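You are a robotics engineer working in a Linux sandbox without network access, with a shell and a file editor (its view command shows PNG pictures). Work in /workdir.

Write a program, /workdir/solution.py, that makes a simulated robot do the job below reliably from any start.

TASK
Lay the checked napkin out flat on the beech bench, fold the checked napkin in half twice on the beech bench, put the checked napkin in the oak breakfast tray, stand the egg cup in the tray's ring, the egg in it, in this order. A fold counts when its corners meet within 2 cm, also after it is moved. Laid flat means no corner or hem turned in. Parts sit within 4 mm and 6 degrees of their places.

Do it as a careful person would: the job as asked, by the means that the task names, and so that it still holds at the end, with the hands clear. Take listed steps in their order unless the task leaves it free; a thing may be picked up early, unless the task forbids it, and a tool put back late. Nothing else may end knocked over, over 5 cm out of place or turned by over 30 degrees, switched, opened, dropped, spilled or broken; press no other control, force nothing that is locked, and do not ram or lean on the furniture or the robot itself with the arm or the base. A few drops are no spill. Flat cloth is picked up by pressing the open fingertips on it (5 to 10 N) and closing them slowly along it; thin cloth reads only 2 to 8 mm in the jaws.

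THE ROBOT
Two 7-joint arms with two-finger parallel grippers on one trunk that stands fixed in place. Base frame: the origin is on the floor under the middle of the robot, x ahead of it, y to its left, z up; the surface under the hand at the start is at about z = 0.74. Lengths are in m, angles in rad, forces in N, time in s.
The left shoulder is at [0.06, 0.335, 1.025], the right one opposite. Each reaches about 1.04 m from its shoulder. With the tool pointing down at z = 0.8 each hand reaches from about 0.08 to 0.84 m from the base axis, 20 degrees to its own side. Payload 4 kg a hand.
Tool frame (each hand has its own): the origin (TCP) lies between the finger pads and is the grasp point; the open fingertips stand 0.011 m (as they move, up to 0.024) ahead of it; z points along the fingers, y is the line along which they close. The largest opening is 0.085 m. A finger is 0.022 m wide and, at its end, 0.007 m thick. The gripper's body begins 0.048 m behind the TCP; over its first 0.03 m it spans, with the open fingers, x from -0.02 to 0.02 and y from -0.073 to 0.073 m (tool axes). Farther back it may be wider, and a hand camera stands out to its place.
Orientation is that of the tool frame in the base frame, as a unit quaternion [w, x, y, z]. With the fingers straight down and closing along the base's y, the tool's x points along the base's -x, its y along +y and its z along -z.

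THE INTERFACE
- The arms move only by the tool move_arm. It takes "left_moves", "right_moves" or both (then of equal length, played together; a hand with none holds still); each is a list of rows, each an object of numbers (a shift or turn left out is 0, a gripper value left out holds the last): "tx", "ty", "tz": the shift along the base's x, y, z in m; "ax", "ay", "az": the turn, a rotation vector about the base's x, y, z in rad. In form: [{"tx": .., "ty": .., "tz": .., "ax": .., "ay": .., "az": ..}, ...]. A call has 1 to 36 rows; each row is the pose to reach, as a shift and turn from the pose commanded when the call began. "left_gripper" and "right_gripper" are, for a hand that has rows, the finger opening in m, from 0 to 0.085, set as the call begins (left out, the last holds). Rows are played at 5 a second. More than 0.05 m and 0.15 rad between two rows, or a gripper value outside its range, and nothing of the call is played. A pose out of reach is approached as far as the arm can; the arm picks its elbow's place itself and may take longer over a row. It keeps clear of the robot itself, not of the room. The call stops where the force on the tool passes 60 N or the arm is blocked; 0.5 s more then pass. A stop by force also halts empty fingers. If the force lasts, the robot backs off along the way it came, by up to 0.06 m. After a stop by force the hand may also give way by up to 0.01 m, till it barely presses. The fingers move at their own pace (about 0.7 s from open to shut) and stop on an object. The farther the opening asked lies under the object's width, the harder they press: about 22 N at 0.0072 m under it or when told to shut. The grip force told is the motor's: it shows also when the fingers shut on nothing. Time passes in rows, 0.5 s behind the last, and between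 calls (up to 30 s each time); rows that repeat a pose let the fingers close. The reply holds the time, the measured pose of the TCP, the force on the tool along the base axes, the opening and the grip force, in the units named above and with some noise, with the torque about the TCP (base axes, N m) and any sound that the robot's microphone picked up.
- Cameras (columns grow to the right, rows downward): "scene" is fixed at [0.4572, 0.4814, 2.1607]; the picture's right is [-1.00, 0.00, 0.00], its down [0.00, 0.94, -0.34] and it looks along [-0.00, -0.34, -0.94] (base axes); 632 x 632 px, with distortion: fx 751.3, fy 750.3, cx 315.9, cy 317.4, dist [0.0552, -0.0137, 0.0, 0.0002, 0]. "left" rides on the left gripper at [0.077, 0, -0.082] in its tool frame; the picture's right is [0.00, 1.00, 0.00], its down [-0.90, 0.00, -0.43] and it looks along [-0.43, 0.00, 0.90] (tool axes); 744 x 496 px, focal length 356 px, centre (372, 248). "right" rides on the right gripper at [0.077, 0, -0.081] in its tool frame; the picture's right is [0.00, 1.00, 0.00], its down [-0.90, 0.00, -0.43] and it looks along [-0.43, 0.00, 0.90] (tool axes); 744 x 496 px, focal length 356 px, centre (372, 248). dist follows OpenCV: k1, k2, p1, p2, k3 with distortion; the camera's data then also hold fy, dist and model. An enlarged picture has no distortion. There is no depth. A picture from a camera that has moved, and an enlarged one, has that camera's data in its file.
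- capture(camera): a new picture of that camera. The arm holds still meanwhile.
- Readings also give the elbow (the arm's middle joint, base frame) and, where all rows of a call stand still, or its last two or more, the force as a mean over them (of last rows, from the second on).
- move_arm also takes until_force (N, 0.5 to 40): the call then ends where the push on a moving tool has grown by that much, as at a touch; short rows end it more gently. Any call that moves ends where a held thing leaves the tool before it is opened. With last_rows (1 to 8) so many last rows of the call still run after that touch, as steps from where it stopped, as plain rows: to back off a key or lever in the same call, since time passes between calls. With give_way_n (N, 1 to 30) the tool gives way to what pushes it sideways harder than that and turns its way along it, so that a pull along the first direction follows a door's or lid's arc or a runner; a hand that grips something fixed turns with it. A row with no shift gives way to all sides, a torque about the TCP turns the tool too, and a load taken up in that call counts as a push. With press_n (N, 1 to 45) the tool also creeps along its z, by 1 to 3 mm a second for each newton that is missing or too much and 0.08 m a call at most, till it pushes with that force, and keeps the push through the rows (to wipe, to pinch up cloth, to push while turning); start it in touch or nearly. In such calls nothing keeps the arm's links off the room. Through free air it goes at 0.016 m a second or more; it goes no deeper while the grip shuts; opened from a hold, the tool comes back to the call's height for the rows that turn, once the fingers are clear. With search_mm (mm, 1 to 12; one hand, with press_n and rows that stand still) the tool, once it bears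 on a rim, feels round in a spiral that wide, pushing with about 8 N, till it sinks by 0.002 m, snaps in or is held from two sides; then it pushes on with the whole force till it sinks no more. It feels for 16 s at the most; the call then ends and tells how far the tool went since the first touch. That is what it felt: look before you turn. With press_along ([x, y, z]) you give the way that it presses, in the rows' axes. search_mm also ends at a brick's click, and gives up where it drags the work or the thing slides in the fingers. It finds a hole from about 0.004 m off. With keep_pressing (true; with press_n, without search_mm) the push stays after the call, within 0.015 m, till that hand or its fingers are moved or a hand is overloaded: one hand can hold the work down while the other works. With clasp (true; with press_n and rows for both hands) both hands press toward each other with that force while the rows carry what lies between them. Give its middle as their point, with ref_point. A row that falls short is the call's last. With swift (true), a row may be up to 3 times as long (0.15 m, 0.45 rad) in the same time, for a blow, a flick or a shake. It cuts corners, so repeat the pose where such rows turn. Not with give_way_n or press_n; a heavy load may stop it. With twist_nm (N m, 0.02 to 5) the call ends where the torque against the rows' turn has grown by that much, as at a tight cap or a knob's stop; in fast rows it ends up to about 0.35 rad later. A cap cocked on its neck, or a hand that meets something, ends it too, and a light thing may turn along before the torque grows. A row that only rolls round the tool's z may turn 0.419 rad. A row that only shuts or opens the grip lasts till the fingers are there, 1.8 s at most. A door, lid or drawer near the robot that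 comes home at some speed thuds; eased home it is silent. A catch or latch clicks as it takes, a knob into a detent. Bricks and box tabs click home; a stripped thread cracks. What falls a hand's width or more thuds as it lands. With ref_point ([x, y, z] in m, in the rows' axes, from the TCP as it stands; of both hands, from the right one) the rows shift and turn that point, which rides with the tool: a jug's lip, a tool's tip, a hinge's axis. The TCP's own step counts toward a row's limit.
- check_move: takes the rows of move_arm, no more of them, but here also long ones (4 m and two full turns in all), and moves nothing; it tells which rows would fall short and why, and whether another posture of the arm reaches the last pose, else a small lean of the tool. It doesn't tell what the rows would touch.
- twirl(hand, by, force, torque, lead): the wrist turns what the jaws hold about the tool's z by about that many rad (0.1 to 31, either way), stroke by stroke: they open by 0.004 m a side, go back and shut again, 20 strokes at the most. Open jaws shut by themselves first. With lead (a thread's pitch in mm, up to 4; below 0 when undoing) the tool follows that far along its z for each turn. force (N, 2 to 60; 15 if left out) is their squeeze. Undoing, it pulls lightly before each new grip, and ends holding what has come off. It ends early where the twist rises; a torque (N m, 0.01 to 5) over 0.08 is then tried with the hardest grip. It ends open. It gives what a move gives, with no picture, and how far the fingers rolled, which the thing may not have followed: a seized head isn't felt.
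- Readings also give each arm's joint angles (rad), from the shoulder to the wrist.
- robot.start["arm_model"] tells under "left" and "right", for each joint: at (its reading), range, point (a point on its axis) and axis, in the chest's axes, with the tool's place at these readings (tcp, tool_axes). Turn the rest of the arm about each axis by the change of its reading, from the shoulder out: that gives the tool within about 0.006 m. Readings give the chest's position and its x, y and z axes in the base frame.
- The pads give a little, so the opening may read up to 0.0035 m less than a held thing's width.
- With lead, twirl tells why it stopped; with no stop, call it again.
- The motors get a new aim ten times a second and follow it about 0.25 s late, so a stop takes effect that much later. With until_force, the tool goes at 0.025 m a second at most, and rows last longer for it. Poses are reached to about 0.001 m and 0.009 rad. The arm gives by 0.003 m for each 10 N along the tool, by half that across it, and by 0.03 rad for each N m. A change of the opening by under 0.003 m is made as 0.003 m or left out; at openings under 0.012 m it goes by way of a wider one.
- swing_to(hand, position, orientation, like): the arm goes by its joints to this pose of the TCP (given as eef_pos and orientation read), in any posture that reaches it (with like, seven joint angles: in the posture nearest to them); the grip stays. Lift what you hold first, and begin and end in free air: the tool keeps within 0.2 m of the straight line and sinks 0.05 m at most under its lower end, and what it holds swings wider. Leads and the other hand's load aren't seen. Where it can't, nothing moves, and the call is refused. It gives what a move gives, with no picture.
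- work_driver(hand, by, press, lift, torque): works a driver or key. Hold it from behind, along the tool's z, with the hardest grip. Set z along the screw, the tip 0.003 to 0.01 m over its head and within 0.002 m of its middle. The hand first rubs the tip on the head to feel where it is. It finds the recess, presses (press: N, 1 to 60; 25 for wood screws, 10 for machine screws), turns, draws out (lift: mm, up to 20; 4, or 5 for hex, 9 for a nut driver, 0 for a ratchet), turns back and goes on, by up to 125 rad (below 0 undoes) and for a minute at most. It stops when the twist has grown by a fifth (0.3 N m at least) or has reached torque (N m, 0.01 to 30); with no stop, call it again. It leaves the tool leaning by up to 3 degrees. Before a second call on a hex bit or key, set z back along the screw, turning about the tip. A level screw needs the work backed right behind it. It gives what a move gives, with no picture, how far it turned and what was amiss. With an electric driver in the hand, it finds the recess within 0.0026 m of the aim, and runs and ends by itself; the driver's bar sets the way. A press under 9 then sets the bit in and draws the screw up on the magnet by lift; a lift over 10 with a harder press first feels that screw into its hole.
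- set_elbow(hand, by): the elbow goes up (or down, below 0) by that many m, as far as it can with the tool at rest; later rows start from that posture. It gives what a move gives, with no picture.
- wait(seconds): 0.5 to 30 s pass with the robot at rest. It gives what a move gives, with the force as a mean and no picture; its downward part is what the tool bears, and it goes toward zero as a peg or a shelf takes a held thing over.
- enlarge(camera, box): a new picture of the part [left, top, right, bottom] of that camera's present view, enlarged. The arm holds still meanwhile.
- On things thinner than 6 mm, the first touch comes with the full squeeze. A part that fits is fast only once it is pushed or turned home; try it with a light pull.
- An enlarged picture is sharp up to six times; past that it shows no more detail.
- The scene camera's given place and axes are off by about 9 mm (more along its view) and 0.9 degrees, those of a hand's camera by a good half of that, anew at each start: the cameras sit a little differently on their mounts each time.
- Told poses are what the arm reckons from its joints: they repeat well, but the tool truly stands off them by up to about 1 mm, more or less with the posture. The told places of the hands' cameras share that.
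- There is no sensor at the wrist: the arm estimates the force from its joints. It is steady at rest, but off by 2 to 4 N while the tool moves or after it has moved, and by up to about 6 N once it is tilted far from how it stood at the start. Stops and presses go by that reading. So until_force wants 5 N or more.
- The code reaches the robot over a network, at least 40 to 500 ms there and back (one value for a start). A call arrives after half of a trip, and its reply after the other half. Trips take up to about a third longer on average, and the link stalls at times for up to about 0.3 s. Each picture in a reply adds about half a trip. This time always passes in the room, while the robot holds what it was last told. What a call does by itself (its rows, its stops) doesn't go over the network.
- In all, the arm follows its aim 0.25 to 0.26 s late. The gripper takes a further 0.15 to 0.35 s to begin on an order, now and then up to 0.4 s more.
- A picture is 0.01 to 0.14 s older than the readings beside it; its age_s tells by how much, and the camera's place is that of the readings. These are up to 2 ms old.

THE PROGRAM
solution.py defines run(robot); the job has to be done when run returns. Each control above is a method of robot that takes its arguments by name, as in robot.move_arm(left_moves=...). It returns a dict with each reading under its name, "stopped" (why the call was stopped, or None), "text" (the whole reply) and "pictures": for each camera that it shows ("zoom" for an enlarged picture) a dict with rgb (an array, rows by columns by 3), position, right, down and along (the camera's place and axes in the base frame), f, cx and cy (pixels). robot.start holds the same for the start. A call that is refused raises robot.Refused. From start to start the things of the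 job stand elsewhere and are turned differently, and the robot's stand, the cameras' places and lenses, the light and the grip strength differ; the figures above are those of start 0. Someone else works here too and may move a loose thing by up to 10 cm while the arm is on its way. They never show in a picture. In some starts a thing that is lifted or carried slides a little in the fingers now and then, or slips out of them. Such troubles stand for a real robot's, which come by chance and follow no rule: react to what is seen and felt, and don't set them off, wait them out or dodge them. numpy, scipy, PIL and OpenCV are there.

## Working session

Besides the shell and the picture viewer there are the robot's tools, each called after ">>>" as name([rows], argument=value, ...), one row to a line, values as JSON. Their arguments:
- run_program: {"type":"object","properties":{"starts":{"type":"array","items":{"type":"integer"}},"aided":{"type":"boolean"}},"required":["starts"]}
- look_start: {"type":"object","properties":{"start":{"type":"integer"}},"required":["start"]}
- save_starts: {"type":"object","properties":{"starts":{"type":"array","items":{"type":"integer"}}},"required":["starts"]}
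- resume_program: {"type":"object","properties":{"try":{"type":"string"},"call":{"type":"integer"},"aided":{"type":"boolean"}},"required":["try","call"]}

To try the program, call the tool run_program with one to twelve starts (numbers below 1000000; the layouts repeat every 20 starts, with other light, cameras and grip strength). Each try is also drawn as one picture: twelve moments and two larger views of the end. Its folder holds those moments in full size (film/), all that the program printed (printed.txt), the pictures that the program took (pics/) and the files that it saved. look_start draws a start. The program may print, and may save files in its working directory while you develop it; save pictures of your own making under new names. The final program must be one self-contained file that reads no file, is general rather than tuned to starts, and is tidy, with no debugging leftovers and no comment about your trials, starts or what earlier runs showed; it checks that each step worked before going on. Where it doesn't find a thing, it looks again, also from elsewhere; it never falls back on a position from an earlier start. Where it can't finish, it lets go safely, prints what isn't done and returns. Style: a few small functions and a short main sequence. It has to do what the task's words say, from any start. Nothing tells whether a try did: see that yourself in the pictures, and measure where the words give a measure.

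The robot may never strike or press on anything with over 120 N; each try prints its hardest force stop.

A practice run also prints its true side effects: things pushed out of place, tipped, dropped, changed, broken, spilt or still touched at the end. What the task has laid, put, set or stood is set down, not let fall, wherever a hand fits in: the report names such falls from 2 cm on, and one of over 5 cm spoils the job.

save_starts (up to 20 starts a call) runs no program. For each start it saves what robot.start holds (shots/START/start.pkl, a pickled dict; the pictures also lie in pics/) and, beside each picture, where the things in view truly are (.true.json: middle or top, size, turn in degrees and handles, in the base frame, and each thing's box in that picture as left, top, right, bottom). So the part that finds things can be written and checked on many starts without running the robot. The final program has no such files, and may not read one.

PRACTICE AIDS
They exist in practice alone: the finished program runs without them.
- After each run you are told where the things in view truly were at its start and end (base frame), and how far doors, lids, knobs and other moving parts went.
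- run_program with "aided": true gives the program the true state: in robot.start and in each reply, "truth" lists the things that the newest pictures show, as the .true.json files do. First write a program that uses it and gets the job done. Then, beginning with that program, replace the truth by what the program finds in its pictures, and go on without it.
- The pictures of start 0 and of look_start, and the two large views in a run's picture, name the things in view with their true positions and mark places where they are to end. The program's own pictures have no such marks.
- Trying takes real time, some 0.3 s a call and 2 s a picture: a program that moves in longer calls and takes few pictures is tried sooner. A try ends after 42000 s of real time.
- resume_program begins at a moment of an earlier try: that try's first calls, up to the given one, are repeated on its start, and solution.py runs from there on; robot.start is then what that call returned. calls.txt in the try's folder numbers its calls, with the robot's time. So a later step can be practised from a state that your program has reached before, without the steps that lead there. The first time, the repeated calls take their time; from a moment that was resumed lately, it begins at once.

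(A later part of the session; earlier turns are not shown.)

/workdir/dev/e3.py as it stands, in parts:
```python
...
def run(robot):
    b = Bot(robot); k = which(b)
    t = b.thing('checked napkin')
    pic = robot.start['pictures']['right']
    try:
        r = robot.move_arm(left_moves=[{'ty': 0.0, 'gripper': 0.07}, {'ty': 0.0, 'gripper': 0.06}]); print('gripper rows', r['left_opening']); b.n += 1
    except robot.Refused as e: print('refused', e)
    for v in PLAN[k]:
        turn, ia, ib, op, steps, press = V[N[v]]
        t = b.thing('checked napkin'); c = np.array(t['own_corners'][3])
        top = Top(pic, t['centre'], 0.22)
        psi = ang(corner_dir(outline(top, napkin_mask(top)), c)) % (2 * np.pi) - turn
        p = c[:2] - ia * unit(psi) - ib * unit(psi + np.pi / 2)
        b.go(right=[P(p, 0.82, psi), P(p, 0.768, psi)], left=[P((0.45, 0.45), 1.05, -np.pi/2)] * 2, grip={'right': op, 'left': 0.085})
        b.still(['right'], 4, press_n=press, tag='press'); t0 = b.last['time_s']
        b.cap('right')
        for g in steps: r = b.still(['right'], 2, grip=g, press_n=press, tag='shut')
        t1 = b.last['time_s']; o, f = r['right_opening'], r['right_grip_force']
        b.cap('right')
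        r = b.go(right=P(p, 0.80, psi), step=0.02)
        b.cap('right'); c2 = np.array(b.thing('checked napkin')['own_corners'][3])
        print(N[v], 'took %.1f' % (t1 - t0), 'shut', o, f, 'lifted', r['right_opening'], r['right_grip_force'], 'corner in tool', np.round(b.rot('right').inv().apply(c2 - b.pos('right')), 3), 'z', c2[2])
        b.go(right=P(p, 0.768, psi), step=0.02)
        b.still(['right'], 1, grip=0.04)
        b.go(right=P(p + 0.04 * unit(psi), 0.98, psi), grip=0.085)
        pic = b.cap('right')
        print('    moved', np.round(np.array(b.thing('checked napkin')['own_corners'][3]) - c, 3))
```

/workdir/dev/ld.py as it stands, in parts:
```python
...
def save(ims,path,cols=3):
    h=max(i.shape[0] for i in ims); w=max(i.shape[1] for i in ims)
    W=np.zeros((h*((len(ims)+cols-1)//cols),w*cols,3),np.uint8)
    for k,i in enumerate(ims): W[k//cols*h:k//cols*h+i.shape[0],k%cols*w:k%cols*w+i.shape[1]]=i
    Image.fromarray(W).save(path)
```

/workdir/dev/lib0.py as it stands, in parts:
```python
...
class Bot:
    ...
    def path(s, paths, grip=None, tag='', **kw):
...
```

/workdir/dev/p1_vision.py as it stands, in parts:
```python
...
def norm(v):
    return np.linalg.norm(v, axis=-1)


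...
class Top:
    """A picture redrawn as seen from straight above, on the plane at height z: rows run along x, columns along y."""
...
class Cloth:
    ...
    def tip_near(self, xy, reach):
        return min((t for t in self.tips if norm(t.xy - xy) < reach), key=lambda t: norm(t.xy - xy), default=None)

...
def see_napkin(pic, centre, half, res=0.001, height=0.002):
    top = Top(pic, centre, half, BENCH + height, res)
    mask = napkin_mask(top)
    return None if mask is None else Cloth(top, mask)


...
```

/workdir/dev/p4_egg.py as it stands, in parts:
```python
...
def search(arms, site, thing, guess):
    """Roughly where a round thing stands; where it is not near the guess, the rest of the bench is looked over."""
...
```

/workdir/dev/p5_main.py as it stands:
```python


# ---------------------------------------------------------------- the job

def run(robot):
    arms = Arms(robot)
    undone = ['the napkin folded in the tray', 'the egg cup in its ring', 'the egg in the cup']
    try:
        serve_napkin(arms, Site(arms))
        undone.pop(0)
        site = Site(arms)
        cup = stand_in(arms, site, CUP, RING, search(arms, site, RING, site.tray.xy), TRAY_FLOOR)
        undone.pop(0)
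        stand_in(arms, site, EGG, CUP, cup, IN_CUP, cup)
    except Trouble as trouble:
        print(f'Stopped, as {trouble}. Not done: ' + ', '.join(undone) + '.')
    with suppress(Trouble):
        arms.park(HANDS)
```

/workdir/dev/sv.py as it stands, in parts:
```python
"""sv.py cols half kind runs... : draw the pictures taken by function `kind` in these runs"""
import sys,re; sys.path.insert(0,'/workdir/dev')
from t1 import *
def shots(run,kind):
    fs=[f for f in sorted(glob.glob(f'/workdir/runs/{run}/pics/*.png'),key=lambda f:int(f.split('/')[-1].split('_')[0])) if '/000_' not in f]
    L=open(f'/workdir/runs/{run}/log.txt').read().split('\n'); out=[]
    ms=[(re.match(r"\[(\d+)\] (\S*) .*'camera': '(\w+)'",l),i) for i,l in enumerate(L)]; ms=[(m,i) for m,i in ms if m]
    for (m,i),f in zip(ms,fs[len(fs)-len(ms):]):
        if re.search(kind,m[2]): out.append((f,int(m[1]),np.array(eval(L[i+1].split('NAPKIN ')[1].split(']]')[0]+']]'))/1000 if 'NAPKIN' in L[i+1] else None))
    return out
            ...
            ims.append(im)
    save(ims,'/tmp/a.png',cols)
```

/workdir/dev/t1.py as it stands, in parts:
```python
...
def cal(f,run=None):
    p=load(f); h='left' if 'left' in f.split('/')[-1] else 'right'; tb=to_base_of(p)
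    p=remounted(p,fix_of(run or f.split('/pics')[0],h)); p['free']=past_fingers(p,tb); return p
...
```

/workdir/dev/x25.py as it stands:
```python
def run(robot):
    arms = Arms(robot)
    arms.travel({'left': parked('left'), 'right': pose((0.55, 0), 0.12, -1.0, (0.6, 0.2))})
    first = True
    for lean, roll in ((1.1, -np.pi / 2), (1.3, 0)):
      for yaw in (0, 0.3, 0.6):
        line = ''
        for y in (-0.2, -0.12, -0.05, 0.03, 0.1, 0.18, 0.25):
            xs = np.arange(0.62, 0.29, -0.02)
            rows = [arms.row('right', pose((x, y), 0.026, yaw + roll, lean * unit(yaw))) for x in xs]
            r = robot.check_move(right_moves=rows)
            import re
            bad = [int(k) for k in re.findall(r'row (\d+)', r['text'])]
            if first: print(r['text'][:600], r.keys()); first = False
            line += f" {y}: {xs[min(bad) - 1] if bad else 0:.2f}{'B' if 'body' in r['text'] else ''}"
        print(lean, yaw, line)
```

>>> run_program(starts=[129,130,131,132,133,134,137], aided=true)

```text
start 129: the program crashed; ended at 45 s after 15 calls; force stops 0; side effects: none; picture: runs/208_start129/film.png
truly, at the start (base frame, m): checked napkin middle [0.645, -0.366, 0.758], its own corners [[0.687, -0.33, 0.741], [0.738, -0.405, 0.743], [0.624, -0.445, 0.74], [0.543, -0.239, 0.741]], 31% lying open; beech bench top [0.635, 0.09, 0.74], turned -90.0 degrees; oak breakfast tray top [0.493, 0.27, 0.746], turned -90.0 degrees; egg cup middle [0.345, -0.441, 0.771], turned 4.0 degrees; boiled egg middle [0.344, -0.361, 0.777], turned -2.0 degrees; egg board middle [0.343, -0.406, 0.752], turned -2.0 degrees; oak breakfast tray middle [0.455, 0.27, 0.751], turned -90.0 degrees
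truly, at the end (base frame, m): checked napkin middle [0.644, -0.364, 0.757], its own corners [[0.687, -0.33, 0.741], [0.738, -0.405, 0.743], [0.624, -0.445, 0.741], [0.531, -0.228, 0.752]], 32% lying open; beech bench top [0.635, 0.09, 0.74], turned -90.0 degrees; oak breakfast tray top [0.493, 0.27, 0.746], turned -90.0 degrees; egg cup middle [0.345, -0.441, 0.771], turned 4.0 degrees; boiled egg middle [0.344, -0.361, 0.777], turned -2.0 degrees; egg board middle [0.343, -0.406, 0.752], turned -2.0 degrees; oak breakfast tray middle [0.455, 0.27, 0.751], turned -90.0 degrees
[7] t=23 seen 0.32   [15] ['pinch', 'lift', 'go'] stopped in row 3 (right hand): the held thing left the tool; the comma []
Traceback (most recent call last):
  File "solution.py", line 1352, in run
    pinch(arms, {'right': p}, 0.045)
    ~~~~~^^^^^^^^^^^^^^^^^^^^^^^^^^^
  File "solution.py", line 680, in pinch
    arms.lift(spots, rise, 0.0, 0.015)
    ~~~~~~~~~^^^^^^^^^^^^^^^^^^^^^^^^^
  File "solution.py", line 528, in lift
    self.go({h: raised(self.aim[h], by) for h in hands}, grip, step)
    ~~~~~~~^^^^^^^^^^^^^^^^^^^^^^^^^^^^^^^^^^^^^^^^^^^^^^^^^^^^^^^^^
  File "solution.py", line 522, in go
    self.play({h: np.stack([np.interp(times, marks, k) for k in way.T], 1) for h, way in ways.items()}, grip, **mode)
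    ~~~~~~~~~^^^^^^^^^^^^^^^^^^^^^^^^^^^^^^^^^^^^^^^^^^^^^^^^^^^^^^^^^^^^^^^^^^^^^^^^^^^^^^^^^^^^^^^^^^^^^^^^^^^^^^^^
  File "solution.py", line 508, in play
    raise Trouble(self.reply['stopped'])
<run_path>.Trouble: stopped in row 3 (right hand): the held thing left the tool; the commanded pose is now the measured one

start 130: the program crashed; ended at 27 s after 14 calls; force stops 0; side effects: none; picture: runs/208_start130/film.png
truly, at the start (base frame, m): checked napkin middle [0.693, -0.319, 0.762], its own corners [[0.745, -0.259, 0.745], [0.805, -0.333, 0.743], [0.679, -0.414, 0.741], [0.536, -0.248, 0.741]], 26% lying open; beech bench top [0.685, 0.19, 0.74], turned -90.0 degrees; oak breakfast tray top [0.543, 0.37, 0.746], turned -90.0 degrees; egg cup middle [0.381, -0.31, 0.771], turned 113.0 degrees; boiled egg middle [0.396, -0.23, 0.777], turned 7.0 degrees; egg board middle [0.401, -0.275, 0.752], turned 7.0 degrees; oak breakfast tray middle [0.505, 0.37, 0.751], turned -90.0 degrees
truly, at the end (base frame, m): checked napkin middle [0.692, -0.318, 0.761], its own corners [[0.745, -0.259, 0.745], [0.805, -0.333, 0.743], [0.679, -0.414, 0.741], [0.532, -0.238, 0.741]], 26% lying open; beech bench top [0.685, 0.19, 0.74], turned -90.0 degrees; oak breakfast tray top [0.543, 0.37, 0.746], turned -90.0 degrees; egg cup middle [0.381, -0.31, 0.771], turned 113.0 degrees; boiled egg middle [0.396, -0.23, 0.777], turned 7.0 degrees; egg board middle [0.401, -0.275, 0.752], turned 7.0 degrees; oak breakfast tray middle [0.505, 0.37, 0.751], turned -90.0 degrees
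[6] t=12 seen 0.27 Traceback (most recent call last):
  File "<frozen runpy>", line 203, in _run_module_as_main
  File "<frozen runpy>", line 88, in _run_code
  File "solution.py", line 1352, in run
    pinch(arms, {'right': p}, 0.045)
    ~~~~~^^^^^^^^^^^^^^^^^^^^^^^^^^^
  File "solution.py", line 682, in pinch
    raise Trouble('a pinch took no cloth')
<run_path>.Trouble: a pinch took no cloth

start 131: the program ran to its end; ended at 162 s after 47 calls; force stops 0; side effects: napkin is still touched; picture: runs/208_start131/film.png
truly, at the start (base frame, m): checked napkin middle [0.641, -0.427, 0.76], its own corners [[0.67, -0.37, 0.741], [0.747, -0.454, 0.744], [0.675, -0.529, 0.741], [0.521, -0.322, 0.741]], 27% lying open; beech bench top [0.635, 0.09, 0.74], turned -90.0 degrees; oak breakfast tray top [0.493, 0.27, 0.746], turned -90.0 degrees; egg cup middle [0.316, -0.439, 0.771], turned -135.0 degrees; boiled egg middle [0.358, -0.34, 0.777], turned 4.0 degrees; egg board middle [0.361, -0.385, 0.752], turned 4.0 degrees; oak breakfast tray middle [0.455, 0.27, 0.751], turned -90.0 degrees
truly, at the end (base frame, m): checked napkin middle [0.577, -0.235, 0.753], its own corners [[0.596, -0.185, 0.741], [0.562, 0.007, 0.755], [0.561, -0.156, 0.741], [0.593, -0.486, 0.804]], 51% lying open; beech bench top [0.635, 0.09, 0.74], turned -90.0 degrees; oak breakfast tray top [0.493, 0.27, 0.746], turned -90.0 degrees; egg cup middle [0.316, -0.439, 0.771], turned -135.0 degrees; boiled egg middle [0.358, -0.34, 0.777], turned 4.0 degrees; egg board middle [0.361, -0.385, 0.752], turned 4.0 degrees
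[9] t=25 seen 0.28 161.1 1.5707963267948966

start 132: the program ran to its end; ended at 140 s after 44 calls; force stops 0; side effects: napkin is still touched; picture: runs/208_start132/film.png
truly, at the start (base frame, m): checked napkin middle [0.633, -0.38, 0.761], its own corners [[0.654, -0.327, 0.74], [0.739, -0.393, 0.741], [0.658, -0.468, 0.747], [0.494, -0.309, 0.741]], 23% lying open; beech bench top [0.635, 0.14, 0.74], turned -90.0 degrees; oak breakfast tray top [0.493, 0.32, 0.746], turned -90.0 degrees; egg cup middle [0.331, -0.393, 0.771], turned 78.0 degrees; boiled egg middle [0.352, -0.294, 0.777], turned 6.0 degrees; egg board middle [0.357, -0.338, 0.752], turned 6.0 degrees; oak breakfast tray middle [0.455, 0.32, 0.751], turned -90.0 degrees
truly, at the end (base frame, m): checked napkin middle [0.582, -0.204, 0.755], its own corners [[0.637, -0.031, 0.742], [0.478, -0.035, 0.753], [0.591, -0.239, 0.741], [0.609, -0.323, 0.741]], 32% lying open; beech bench top [0.635, 0.14, 0.74], turned -90.0 degrees; oak breakfast tray top [0.493, 0.32, 0.746], turned -90.0 degrees; egg cup middle [0.331, -0.393, 0.771], turned 78.0 degrees; boiled egg middle [0.352, -0.294, 0.777], turned 6.0 degrees; egg board middle [0.357, -0.338, 0.752], turned 6.0 degrees
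[6] t=12 seen 0.23 139.6 1.5707963267948966

start 133: the program ran to its end; ended at 144 s after 45 calls; force stops 0; side effects: napkin is still touched; picture: runs/208_start133/film.png
truly, at the start (base frame, m): checked napkin middle [0.675, -0.354, 0.757], its own corners [[0.703, -0.318, 0.741], [0.77, -0.377, 0.744], [0.679, -0.435, 0.741], [0.551, -0.238, 0.741]], 30% lying open; beech bench top [0.685, 0.14, 0.74], turned -90.0 degrees; oak breakfast tray top [0.543, 0.32, 0.746], turned -90.0 degrees; egg cup middle [0.404, -0.397, 0.771], turned -87.0 degrees; boiled egg middle [0.401, -0.319, 0.777], turned -2.0 degrees; egg board middle [0.399, -0.364, 0.752], turned -2.0 degrees; oak breakfast tray middle [0.505, 0.32, 0.751], turned -90.0 degrees
truly, at the end (base frame, m): checked napkin middle [0.617, -0.2, 0.756], its own corners [[0.622, -0.146, 0.741], [0.636, 0.041, 0.748], [0.587, -0.121, 0.741], [0.628, -0.449, 0.812]], 41% lying open; beech bench top [0.685, 0.14, 0.74], turned -90.0 degrees; oak breakfast tray top [0.543, 0.32, 0.746], turned -90.0 degrees; egg cup middle [0.404, -0.397, 0.771], turned -87.0 degrees; boiled egg middle [0.401, -0.319, 0.777], turned -2.0 degrees; egg board middle [0.399, -0.364, 0.752], turned -2.0 degrees
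[7] t=20 seen 0.29 143.8 1.5707963267948966

start 134: the program ran to its end; ended at 137 s after 44 calls; force stops 0; side effects: napkin is still touched; picture: runs/208_start134/film.png
truly, at the start (base frame, m): checked napkin middle [0.579, -0.349, 0.758], its own corners [[0.608, -0.276, 0.745], [0.68, -0.346, 0.743], [0.608, -0.473, 0.741], [0.411, -0.302, 0.741]], 30% lying open; beech bench top [0.585, 0.19, 0.74], turned -90.0 degrees; oak breakfast tray top [0.443, 0.37, 0.746], turned -90.0 degrees; egg cup middle [0.299, -0.333, 0.771], turned -8.0 degrees; boiled egg middle [0.312, -0.244, 0.777], turned -8.0 degrees; oak breakfast tray middle [0.405, 0.37, 0.751], turned -90.0 degrees; egg board middle [0.305, -0.289, 0.752], turned -8.0 degrees
truly, at the end (base frame, m): checked napkin middle [0.525, -0.174, 0.754], its own corners [[0.548, -0.109, 0.741], [0.487, 0.067, 0.75], [0.503, -0.13, 0.741], [0.541, -0.418, 0.793]], 48% lying open; beech bench top [0.585, 0.19, 0.74], turned -90.0 degrees; oak breakfast tray top [0.443, 0.37, 0.746], turned -90.0 degrees; egg cup middle [0.299, -0.333, 0.771], turned -8.0 degrees; boiled egg middle [0.312, -0.244, 0.777], turned -8.0 degrees; egg board middle [0.305, -0.289, 0.752], turned -8.0 degrees
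[6] t=12 seen 0.30 137.0 1.5707963267948966

start 137: the program ran to its end; ended at 136 s after 44 calls; force stops 0; side effects: napkin is still touched; picture: runs/208_start137/film.png
truly, at the start (base frame, m): checked napkin middle [0.702, -0.287, 0.762], its own corners [[0.747, -0.261, 0.741], [0.788, -0.345, 0.765], [0.657, -0.343, 0.747], [0.614, -0.151, 0.741]], 21% lying open; beech bench top [0.685, 0.19, 0.74], turned -90.0 degrees; oak breakfast tray top [0.543, 0.37, 0.746], turned -90.0 degrees; egg cup middle [0.381, -0.349, 0.771], turned -11.0 degrees; boiled egg middle [0.398, -0.261, 0.777], turned -11.0 degrees; oak breakfast tray middle [0.505, 0.37, 0.751], turned -90.0 degrees; egg board middle [0.389, -0.305, 0.752], turned -11.0 degrees
truly, at the end (base frame, m): checked napkin middle [0.61, -0.213, 0.758], its own corners [[0.601, -0.126, 0.741], [0.609, -0.033, 0.741], [0.622, -0.227, 0.741], [0.628, -0.413, 0.759]], 39% lying open; beech bench top [0.685, 0.19, 0.74], turned -90.0 degrees; oak breakfast tray top [0.543, 0.37, 0.746], turned -90.0 degrees; egg cup middle [0.381, -0.349, 0.771], turned -11.0 degrees; boiled egg middle [0.398, -0.261, 0.777], turned -11.0 degrees; egg board middle [0.389, -0.305, 0.752], turned -11.0 degrees
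[6] t=12 seen 0.21 136.2 -1.5707963267948966
```

```bash
cd /workdir; cat > dev/t14.py <<'EOF'
import sys; sys.path.insert(0,'/workdir/dev')
from sv import *
rows=[]; cols=int(sys.argv[1])
for run in sys.argv[2:]:
    ims=[]
    for f,m,K in shots(run,'tail_')[:cols]:
        p=cal(f); c=see_napkin(p,K[:,:2].mean(0)+(0,0.06),0.19); t=c.top
        im=np.clip(cv2.resize(t.rgb[::-1,::-1],(220,220),interpolation=cv2.INTER_AREA)*1.35,0,255).astype(np.uint8)
        P=lambda xy: tuple(int(220*(1-v/0.38)) for v in (xy-t.origin)[::-1])
        for j,q in enumerate(K): cv2.putText(im,str(j),tuple(np.add(P(q[:2]),(-3,4)).tolist()),0,0.4,(0,255,0),1)
        im=im[40:180].copy(); cv2.putText(im,f'{run[-3:]} {m}',(2,11),0,0.4,(255,255,0),1)
        ims.append(im)
    if ims: rows.append(np.hstack(ims+[ims[0]*0]*(cols-len(ims))))
cv2.imwrite('/tmp/a.png',np.vstack(rows)[...,::-1])
EOF
python3 dev/t14.py 7 $(cd runs; ls -d 208_*)
```

```text
(no output)
```

View /tmp/a.png

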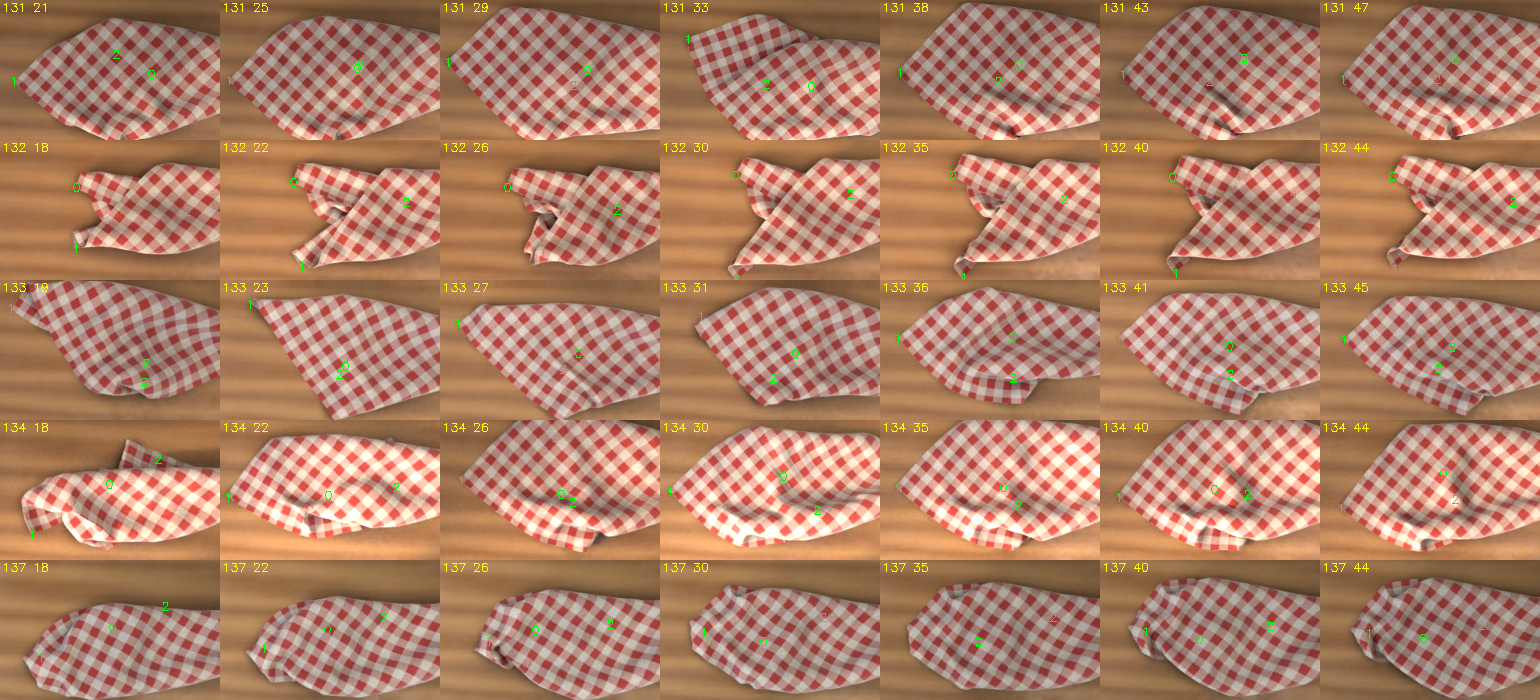

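```bash
cd /workdir; cat > dev/t15.py <<'EOF'
import sys; sys.path.insert(0,'/workdir/dev')
from sv import *
ims=[]
for run in sys.argv[2:]:
    L=open(f'/workdir/runs/{run}/log.txt').read().split('\n')
    def K(i):
        while 'NAPKIN' not in L[i]: i+=1
        return np.array(eval(L[i].split('NAPKIN ')[1].split(']]')[0]+']]'))/1000
    H=lambda l,h='r': np.array(eval(re.search(rf' {h} (\[.*?\])',l)[1]))
    sh=shots(run,'survey|near_view')
    idx=[i for i,l in enumerate(L) if re.match(r'\[\d+\] (open_out|take_corner)?>?pinch>go',l) and 'right_moves' in l and 'left_moves' not in l]
    for i in idx[:int(sys.argv[1])]:
        n=int(re.match(r'\[(\d+)',L[i])[1]); f,m,K0=[x for x in sh if x[1]<n][-1]
        xy=H(L[i])[:2]; j=np.argmin(norm(K0[:,:2]-xy))
        e=[k for k in range(i,len(L)) if 'pinch>lift>go' in L[k]][0]; o=re.search(r'\| r .*? o([\d.]+)',L[e])[1]
        nx=[k for k in range(e+1,len(L)) if L[k].startswith('[')][:2]
        d=norm(K(nx[1])[j]-H(L[nx[1]]))*1000 if len(nx)>1 else -1
        p=cal(f); t=Top(p,xy,0.08,res=0.0008); im=np.clip(t.rgb[::-1,::-1]*1.4,0,255).astype(np.uint8).copy()
        P=lambda q: tuple(int(200*(1-v/0.16)) for v in (q-t.origin)[::-1])
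        cv2.circle(im,P(xy),3,(0,255,255),-1); cv2.circle(im,P(K0[j,:2]),3,(0,255,0),1)
        cv2.putText(im,f'{run[:3]}/{run[-3:]} o{float(o)*1000:.1f} d{d:.0f}',(2,11),0,0.42,(255,255,0),1); ims.append(im)
save(ims,'/tmp/a.png',8)
EOF
python3 dev/t15.py 1 $(cd runs; ls -d 208_* 207_* 195_*)
```

```text
(no output)
```

View /tmp/a.png

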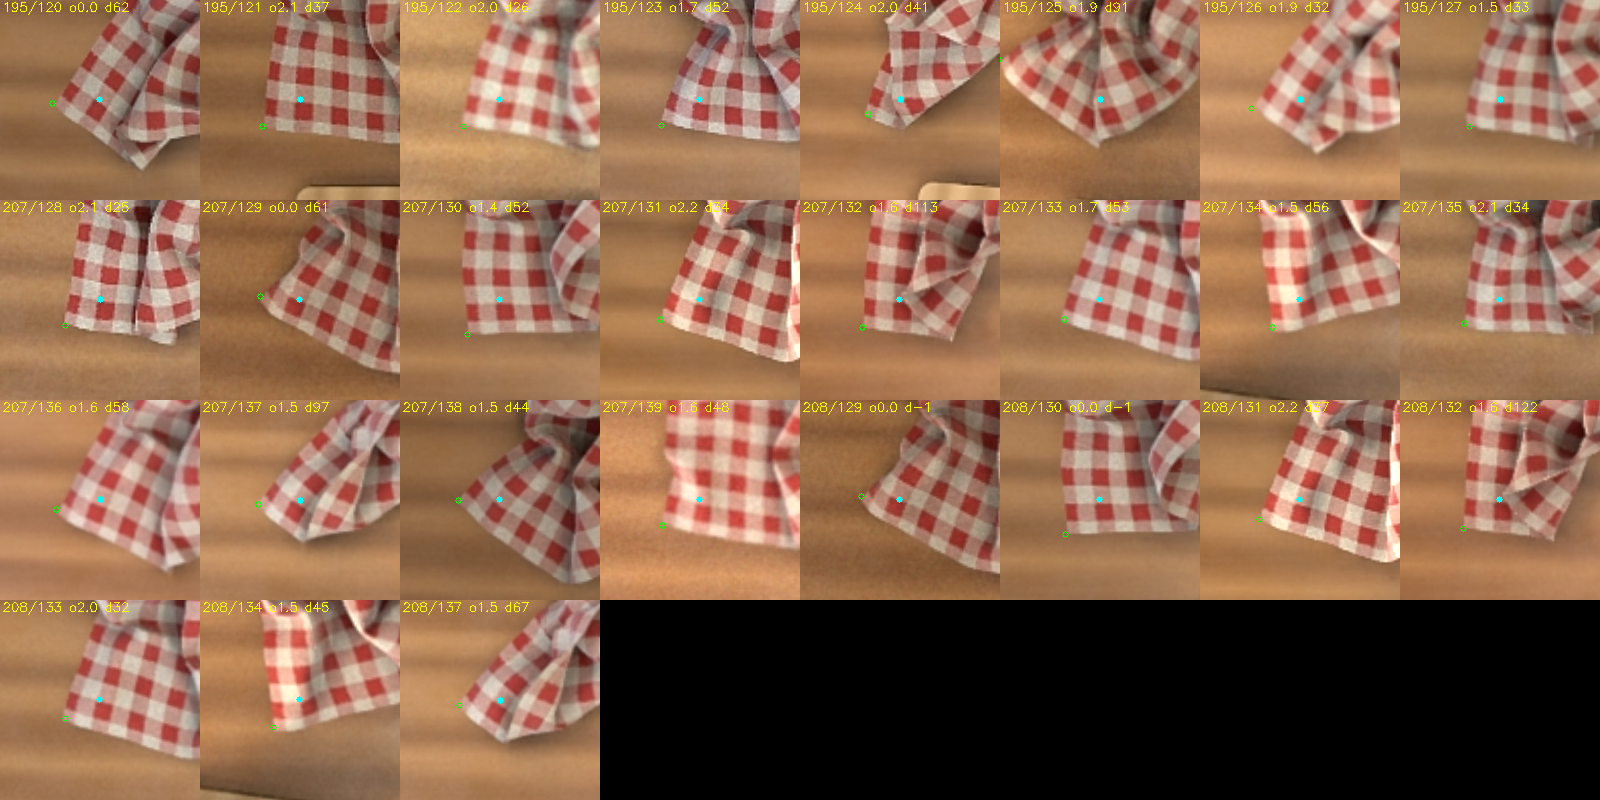

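```bash
cd /workdir; python3 - <<'EOF'
import sys; sys.path.insert(0,'dev')
sys.argv=['x']
from sv import *
cls=dict(a='120:50 120:205 121:31 122:31 123:31 127:32 128:31 135:31 136:31 136:121 138:58 139:201 133:225 137:56 138:207 128:188 129:125',b='124:32 125:132 130:31 130:89 130:188 131:32 132:56 133:82 139:58 131:178 137:31',c='124:121 125:58 131:153 133:32 134:31 136:256 129:50',d='120:180 125:189 126:31 130:163 132:31 133:57 133:140 133:250 136:231 138:182')
def feat(run,f,m,K):
    p=cal(f); c=see_napkin(p,K[:,:2].mean(0)+(0,0.08),0.25)
    l=[l for l in open(f'runs/{run}/log.txt') if l.startswith(f'[{m-1}]')][0]; xy=np.array(eval(re.search(r' r (\[.*?\])',l)[1]))[:2]
    i=np.argmax(norm(c.edge-xy)); tip=c.tip_near(c.edge[i],0.015); N=len(c.edge)
    def run_(s):
        h=c.hemlike[(i+s*np.arange(30,200))%N]; h=h*np.sign(h[:20].mean()); return 30+np.argmin(np.r_[h>0.45,False])
    return f"m{tip.match:.2f} a{np.degrees(np.arccos(tip.back@tip.ahead)):.0f}" if tip else 'none', int(run_(-1)), int(run_(1))
for k,v in cls.items():
    out=[]
    for it in v.split():
        s,n=map(int,it.split(':')); run=('195' if s<128 else '207')+f'_start{s}'
        f,m,K=[x for x in shots(run,'tail_spot') if x[1]<n][-1]
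        out.append(it+' %s %d/%d'%feat(run,f,m,K))
    print(k,'; '.join(out))
for s in (131,133,134):
    run=f'208_start{s}'; print(s,'; '.join('%s %d/%d'%feat(run,*x) for x in shots(run,'tail_')))
EOF
```

```text
a 120:50 m0.94 a90 84/175; 120:205 m0.05 a121 40/158; 121:31 m0.91 a90 74/136; 122:31 m0.94 a89 77/129; 123:31 m0.94 a89 139/124; 127:32 m0.94 a90 170/122; 128:31 m0.92 a90 111/200; 135:31 m0.94 a89 93/117; 136:31 m0.94 a91 70/200; 136:121 m0.37 a59 110/33; 138:58 m0.36 a67 157/35; 139:201 m0.00 a50 30/30; 133:225 m0.51 a109 200/92; 137:56 m0.00 a33 200/30; 138:207 m0.95 a90 154/200; 128:188 m0.43 a63 192/43; 129:125 m0.24 a108 65/200
b 124:32 m0.00 a42 162/36; 125:132 none 87/94; 130:31 m0.40 a97 71/70; 130:89 m0.04 a79 30/30; 130:188 m0.53 a96 200/30; 131:32 m0.70 a84 84/81; 132:56 m0.28 a66 184/30; 133:82 m0.00 a44 184/30; 139:58 m0.00 a46 30/30; 131:178 m0.09 a44 120/30; 137:31 m0.94 a88 192/183
c 124:121 m0.00 a58 41/200; 125:58 m0.00 a40 58/30; 131:153 m0.00 a47 37/199; 133:32 none 30/30; 134:31 m0.90 a92 62/200; 136:256 m0.16 a96 30/30; 129:50 m0.94 a89 93/137
d 120:180 m0.59 a113 30/102; 125:189 m0.00 a23 124/30; 126:31 m0.94 a89 200/89; 130:163 m0.50 a81 173/43; 132:31 m0.94 a92 68/123; 133:57 m0.01 a138 47/52; 133:140 m0.00 a38 45/153; 133:250 m0.94 a88 57/78; 136:231 m0.81 a94 135/45; 138:182 m0.74 a86 60/146
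131 m0.94 a90 80/125; m0.94 a89 123/158; m0.93 a90 137/199; m0.92 a91 137/200; m0.93 a94 169/200; m0.91 a95 130/200; m0.93 a94 166/200
133 m0.55 a90 45/72; m0.03 a49 40/200; m0.67 a96 43/200; m0.18 a79 30/195; m0.94 a91 89/200; m0.94 a90 102/200; m0.94 a91 103/200
134 m0.17 a109 30/54; m0.94 a89 111/200; m0.93 a91 138/200; m0.93 a91 151/150; m0.93 a92 138/200; m0.93 a90 156/200; m0.93 a92 200/148
```

```bash
cd /workdir; ls; ls dev; wc -l dev/p*.py; cat dev/build.sh
```

```text
__pycache__
dev
pics
runs
shots
solution.py
start0
act1.py
build.sh
cal.py
crop.py
e1.py
e10.py
e11.py
e2.py
e3.py
e4.py
e5.py
e6.py
e7.py
e8.py
e9.py
g.sh
ids.py
kin.py
last.sh
ld.py
lib0.py
lib1.py
lock
log.py
lp.py
m.py
mock.py
p1_v1.py
p1_vision.py
p2_arms.py
p3_fold.py
p3_fold_v1.py
p3_napkin.py
p3_old.py
p3_v2.py
p3_v3.py
p3_v4.py
p3_v5.py
p3_v6.py
p4_egg.py
p5_main.py
sv.py
t1.py
t10.py
t11.py
t12.py
t13.py
t14.py
t15.py
t2.py
t3.py
t4.py
t5.py
t6.py
t7.py
t8.py
t9.py
tops.py
vis.py
x1.py
x10.py
x11.py
x12.py
x13.py
x14.py
x15.py
x16.py
x17.py
x18.py
x19.py
x2.py
x20.py
x21.py
x22.py
x23.py
x24.py
x25.py
x26.py
x27.py
x28.py
x29.py
x3.py
x30.py
x31.py
x32.py
x33.py
x34.py
x35.py
x36.py
x37.py
x38.py
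x39.py
x4.py
x40.py
x41.py
x42.py
x43.py
x44.py
x45.py
x46.py
x47.py
x5.py
x6.py
x7.py
x8.py
x9.py
zm.py
zz.py
   387 dev/p1_v1.py
   392 dev/p1_vision.py
   174 dev/p2_arms.py
   162 dev/p3_fold.py
   127 dev/p3_fold_v1.py
   366 dev/p3_napkin.py
   325 dev/p3_old.py
   343 dev/p3_v2.py
   451 dev/p3_v3.py
   384 dev/p3_v4.py
   420 dev/p3_v5.py
   318 dev/p3_v6.py
   132 dev/p4_egg.py
    18 dev/p5_main.py
  3999 total
#!/bin/bash
cd /workdir; cat dev/p1_vision.py dev/p2_arms.py dev/p3_napkin.py dev/p3_fold.py dev/p4_egg.py dev/p5_main.py dev/log.py dev/$1.py > solution.py; python3 -c "import solution"
```

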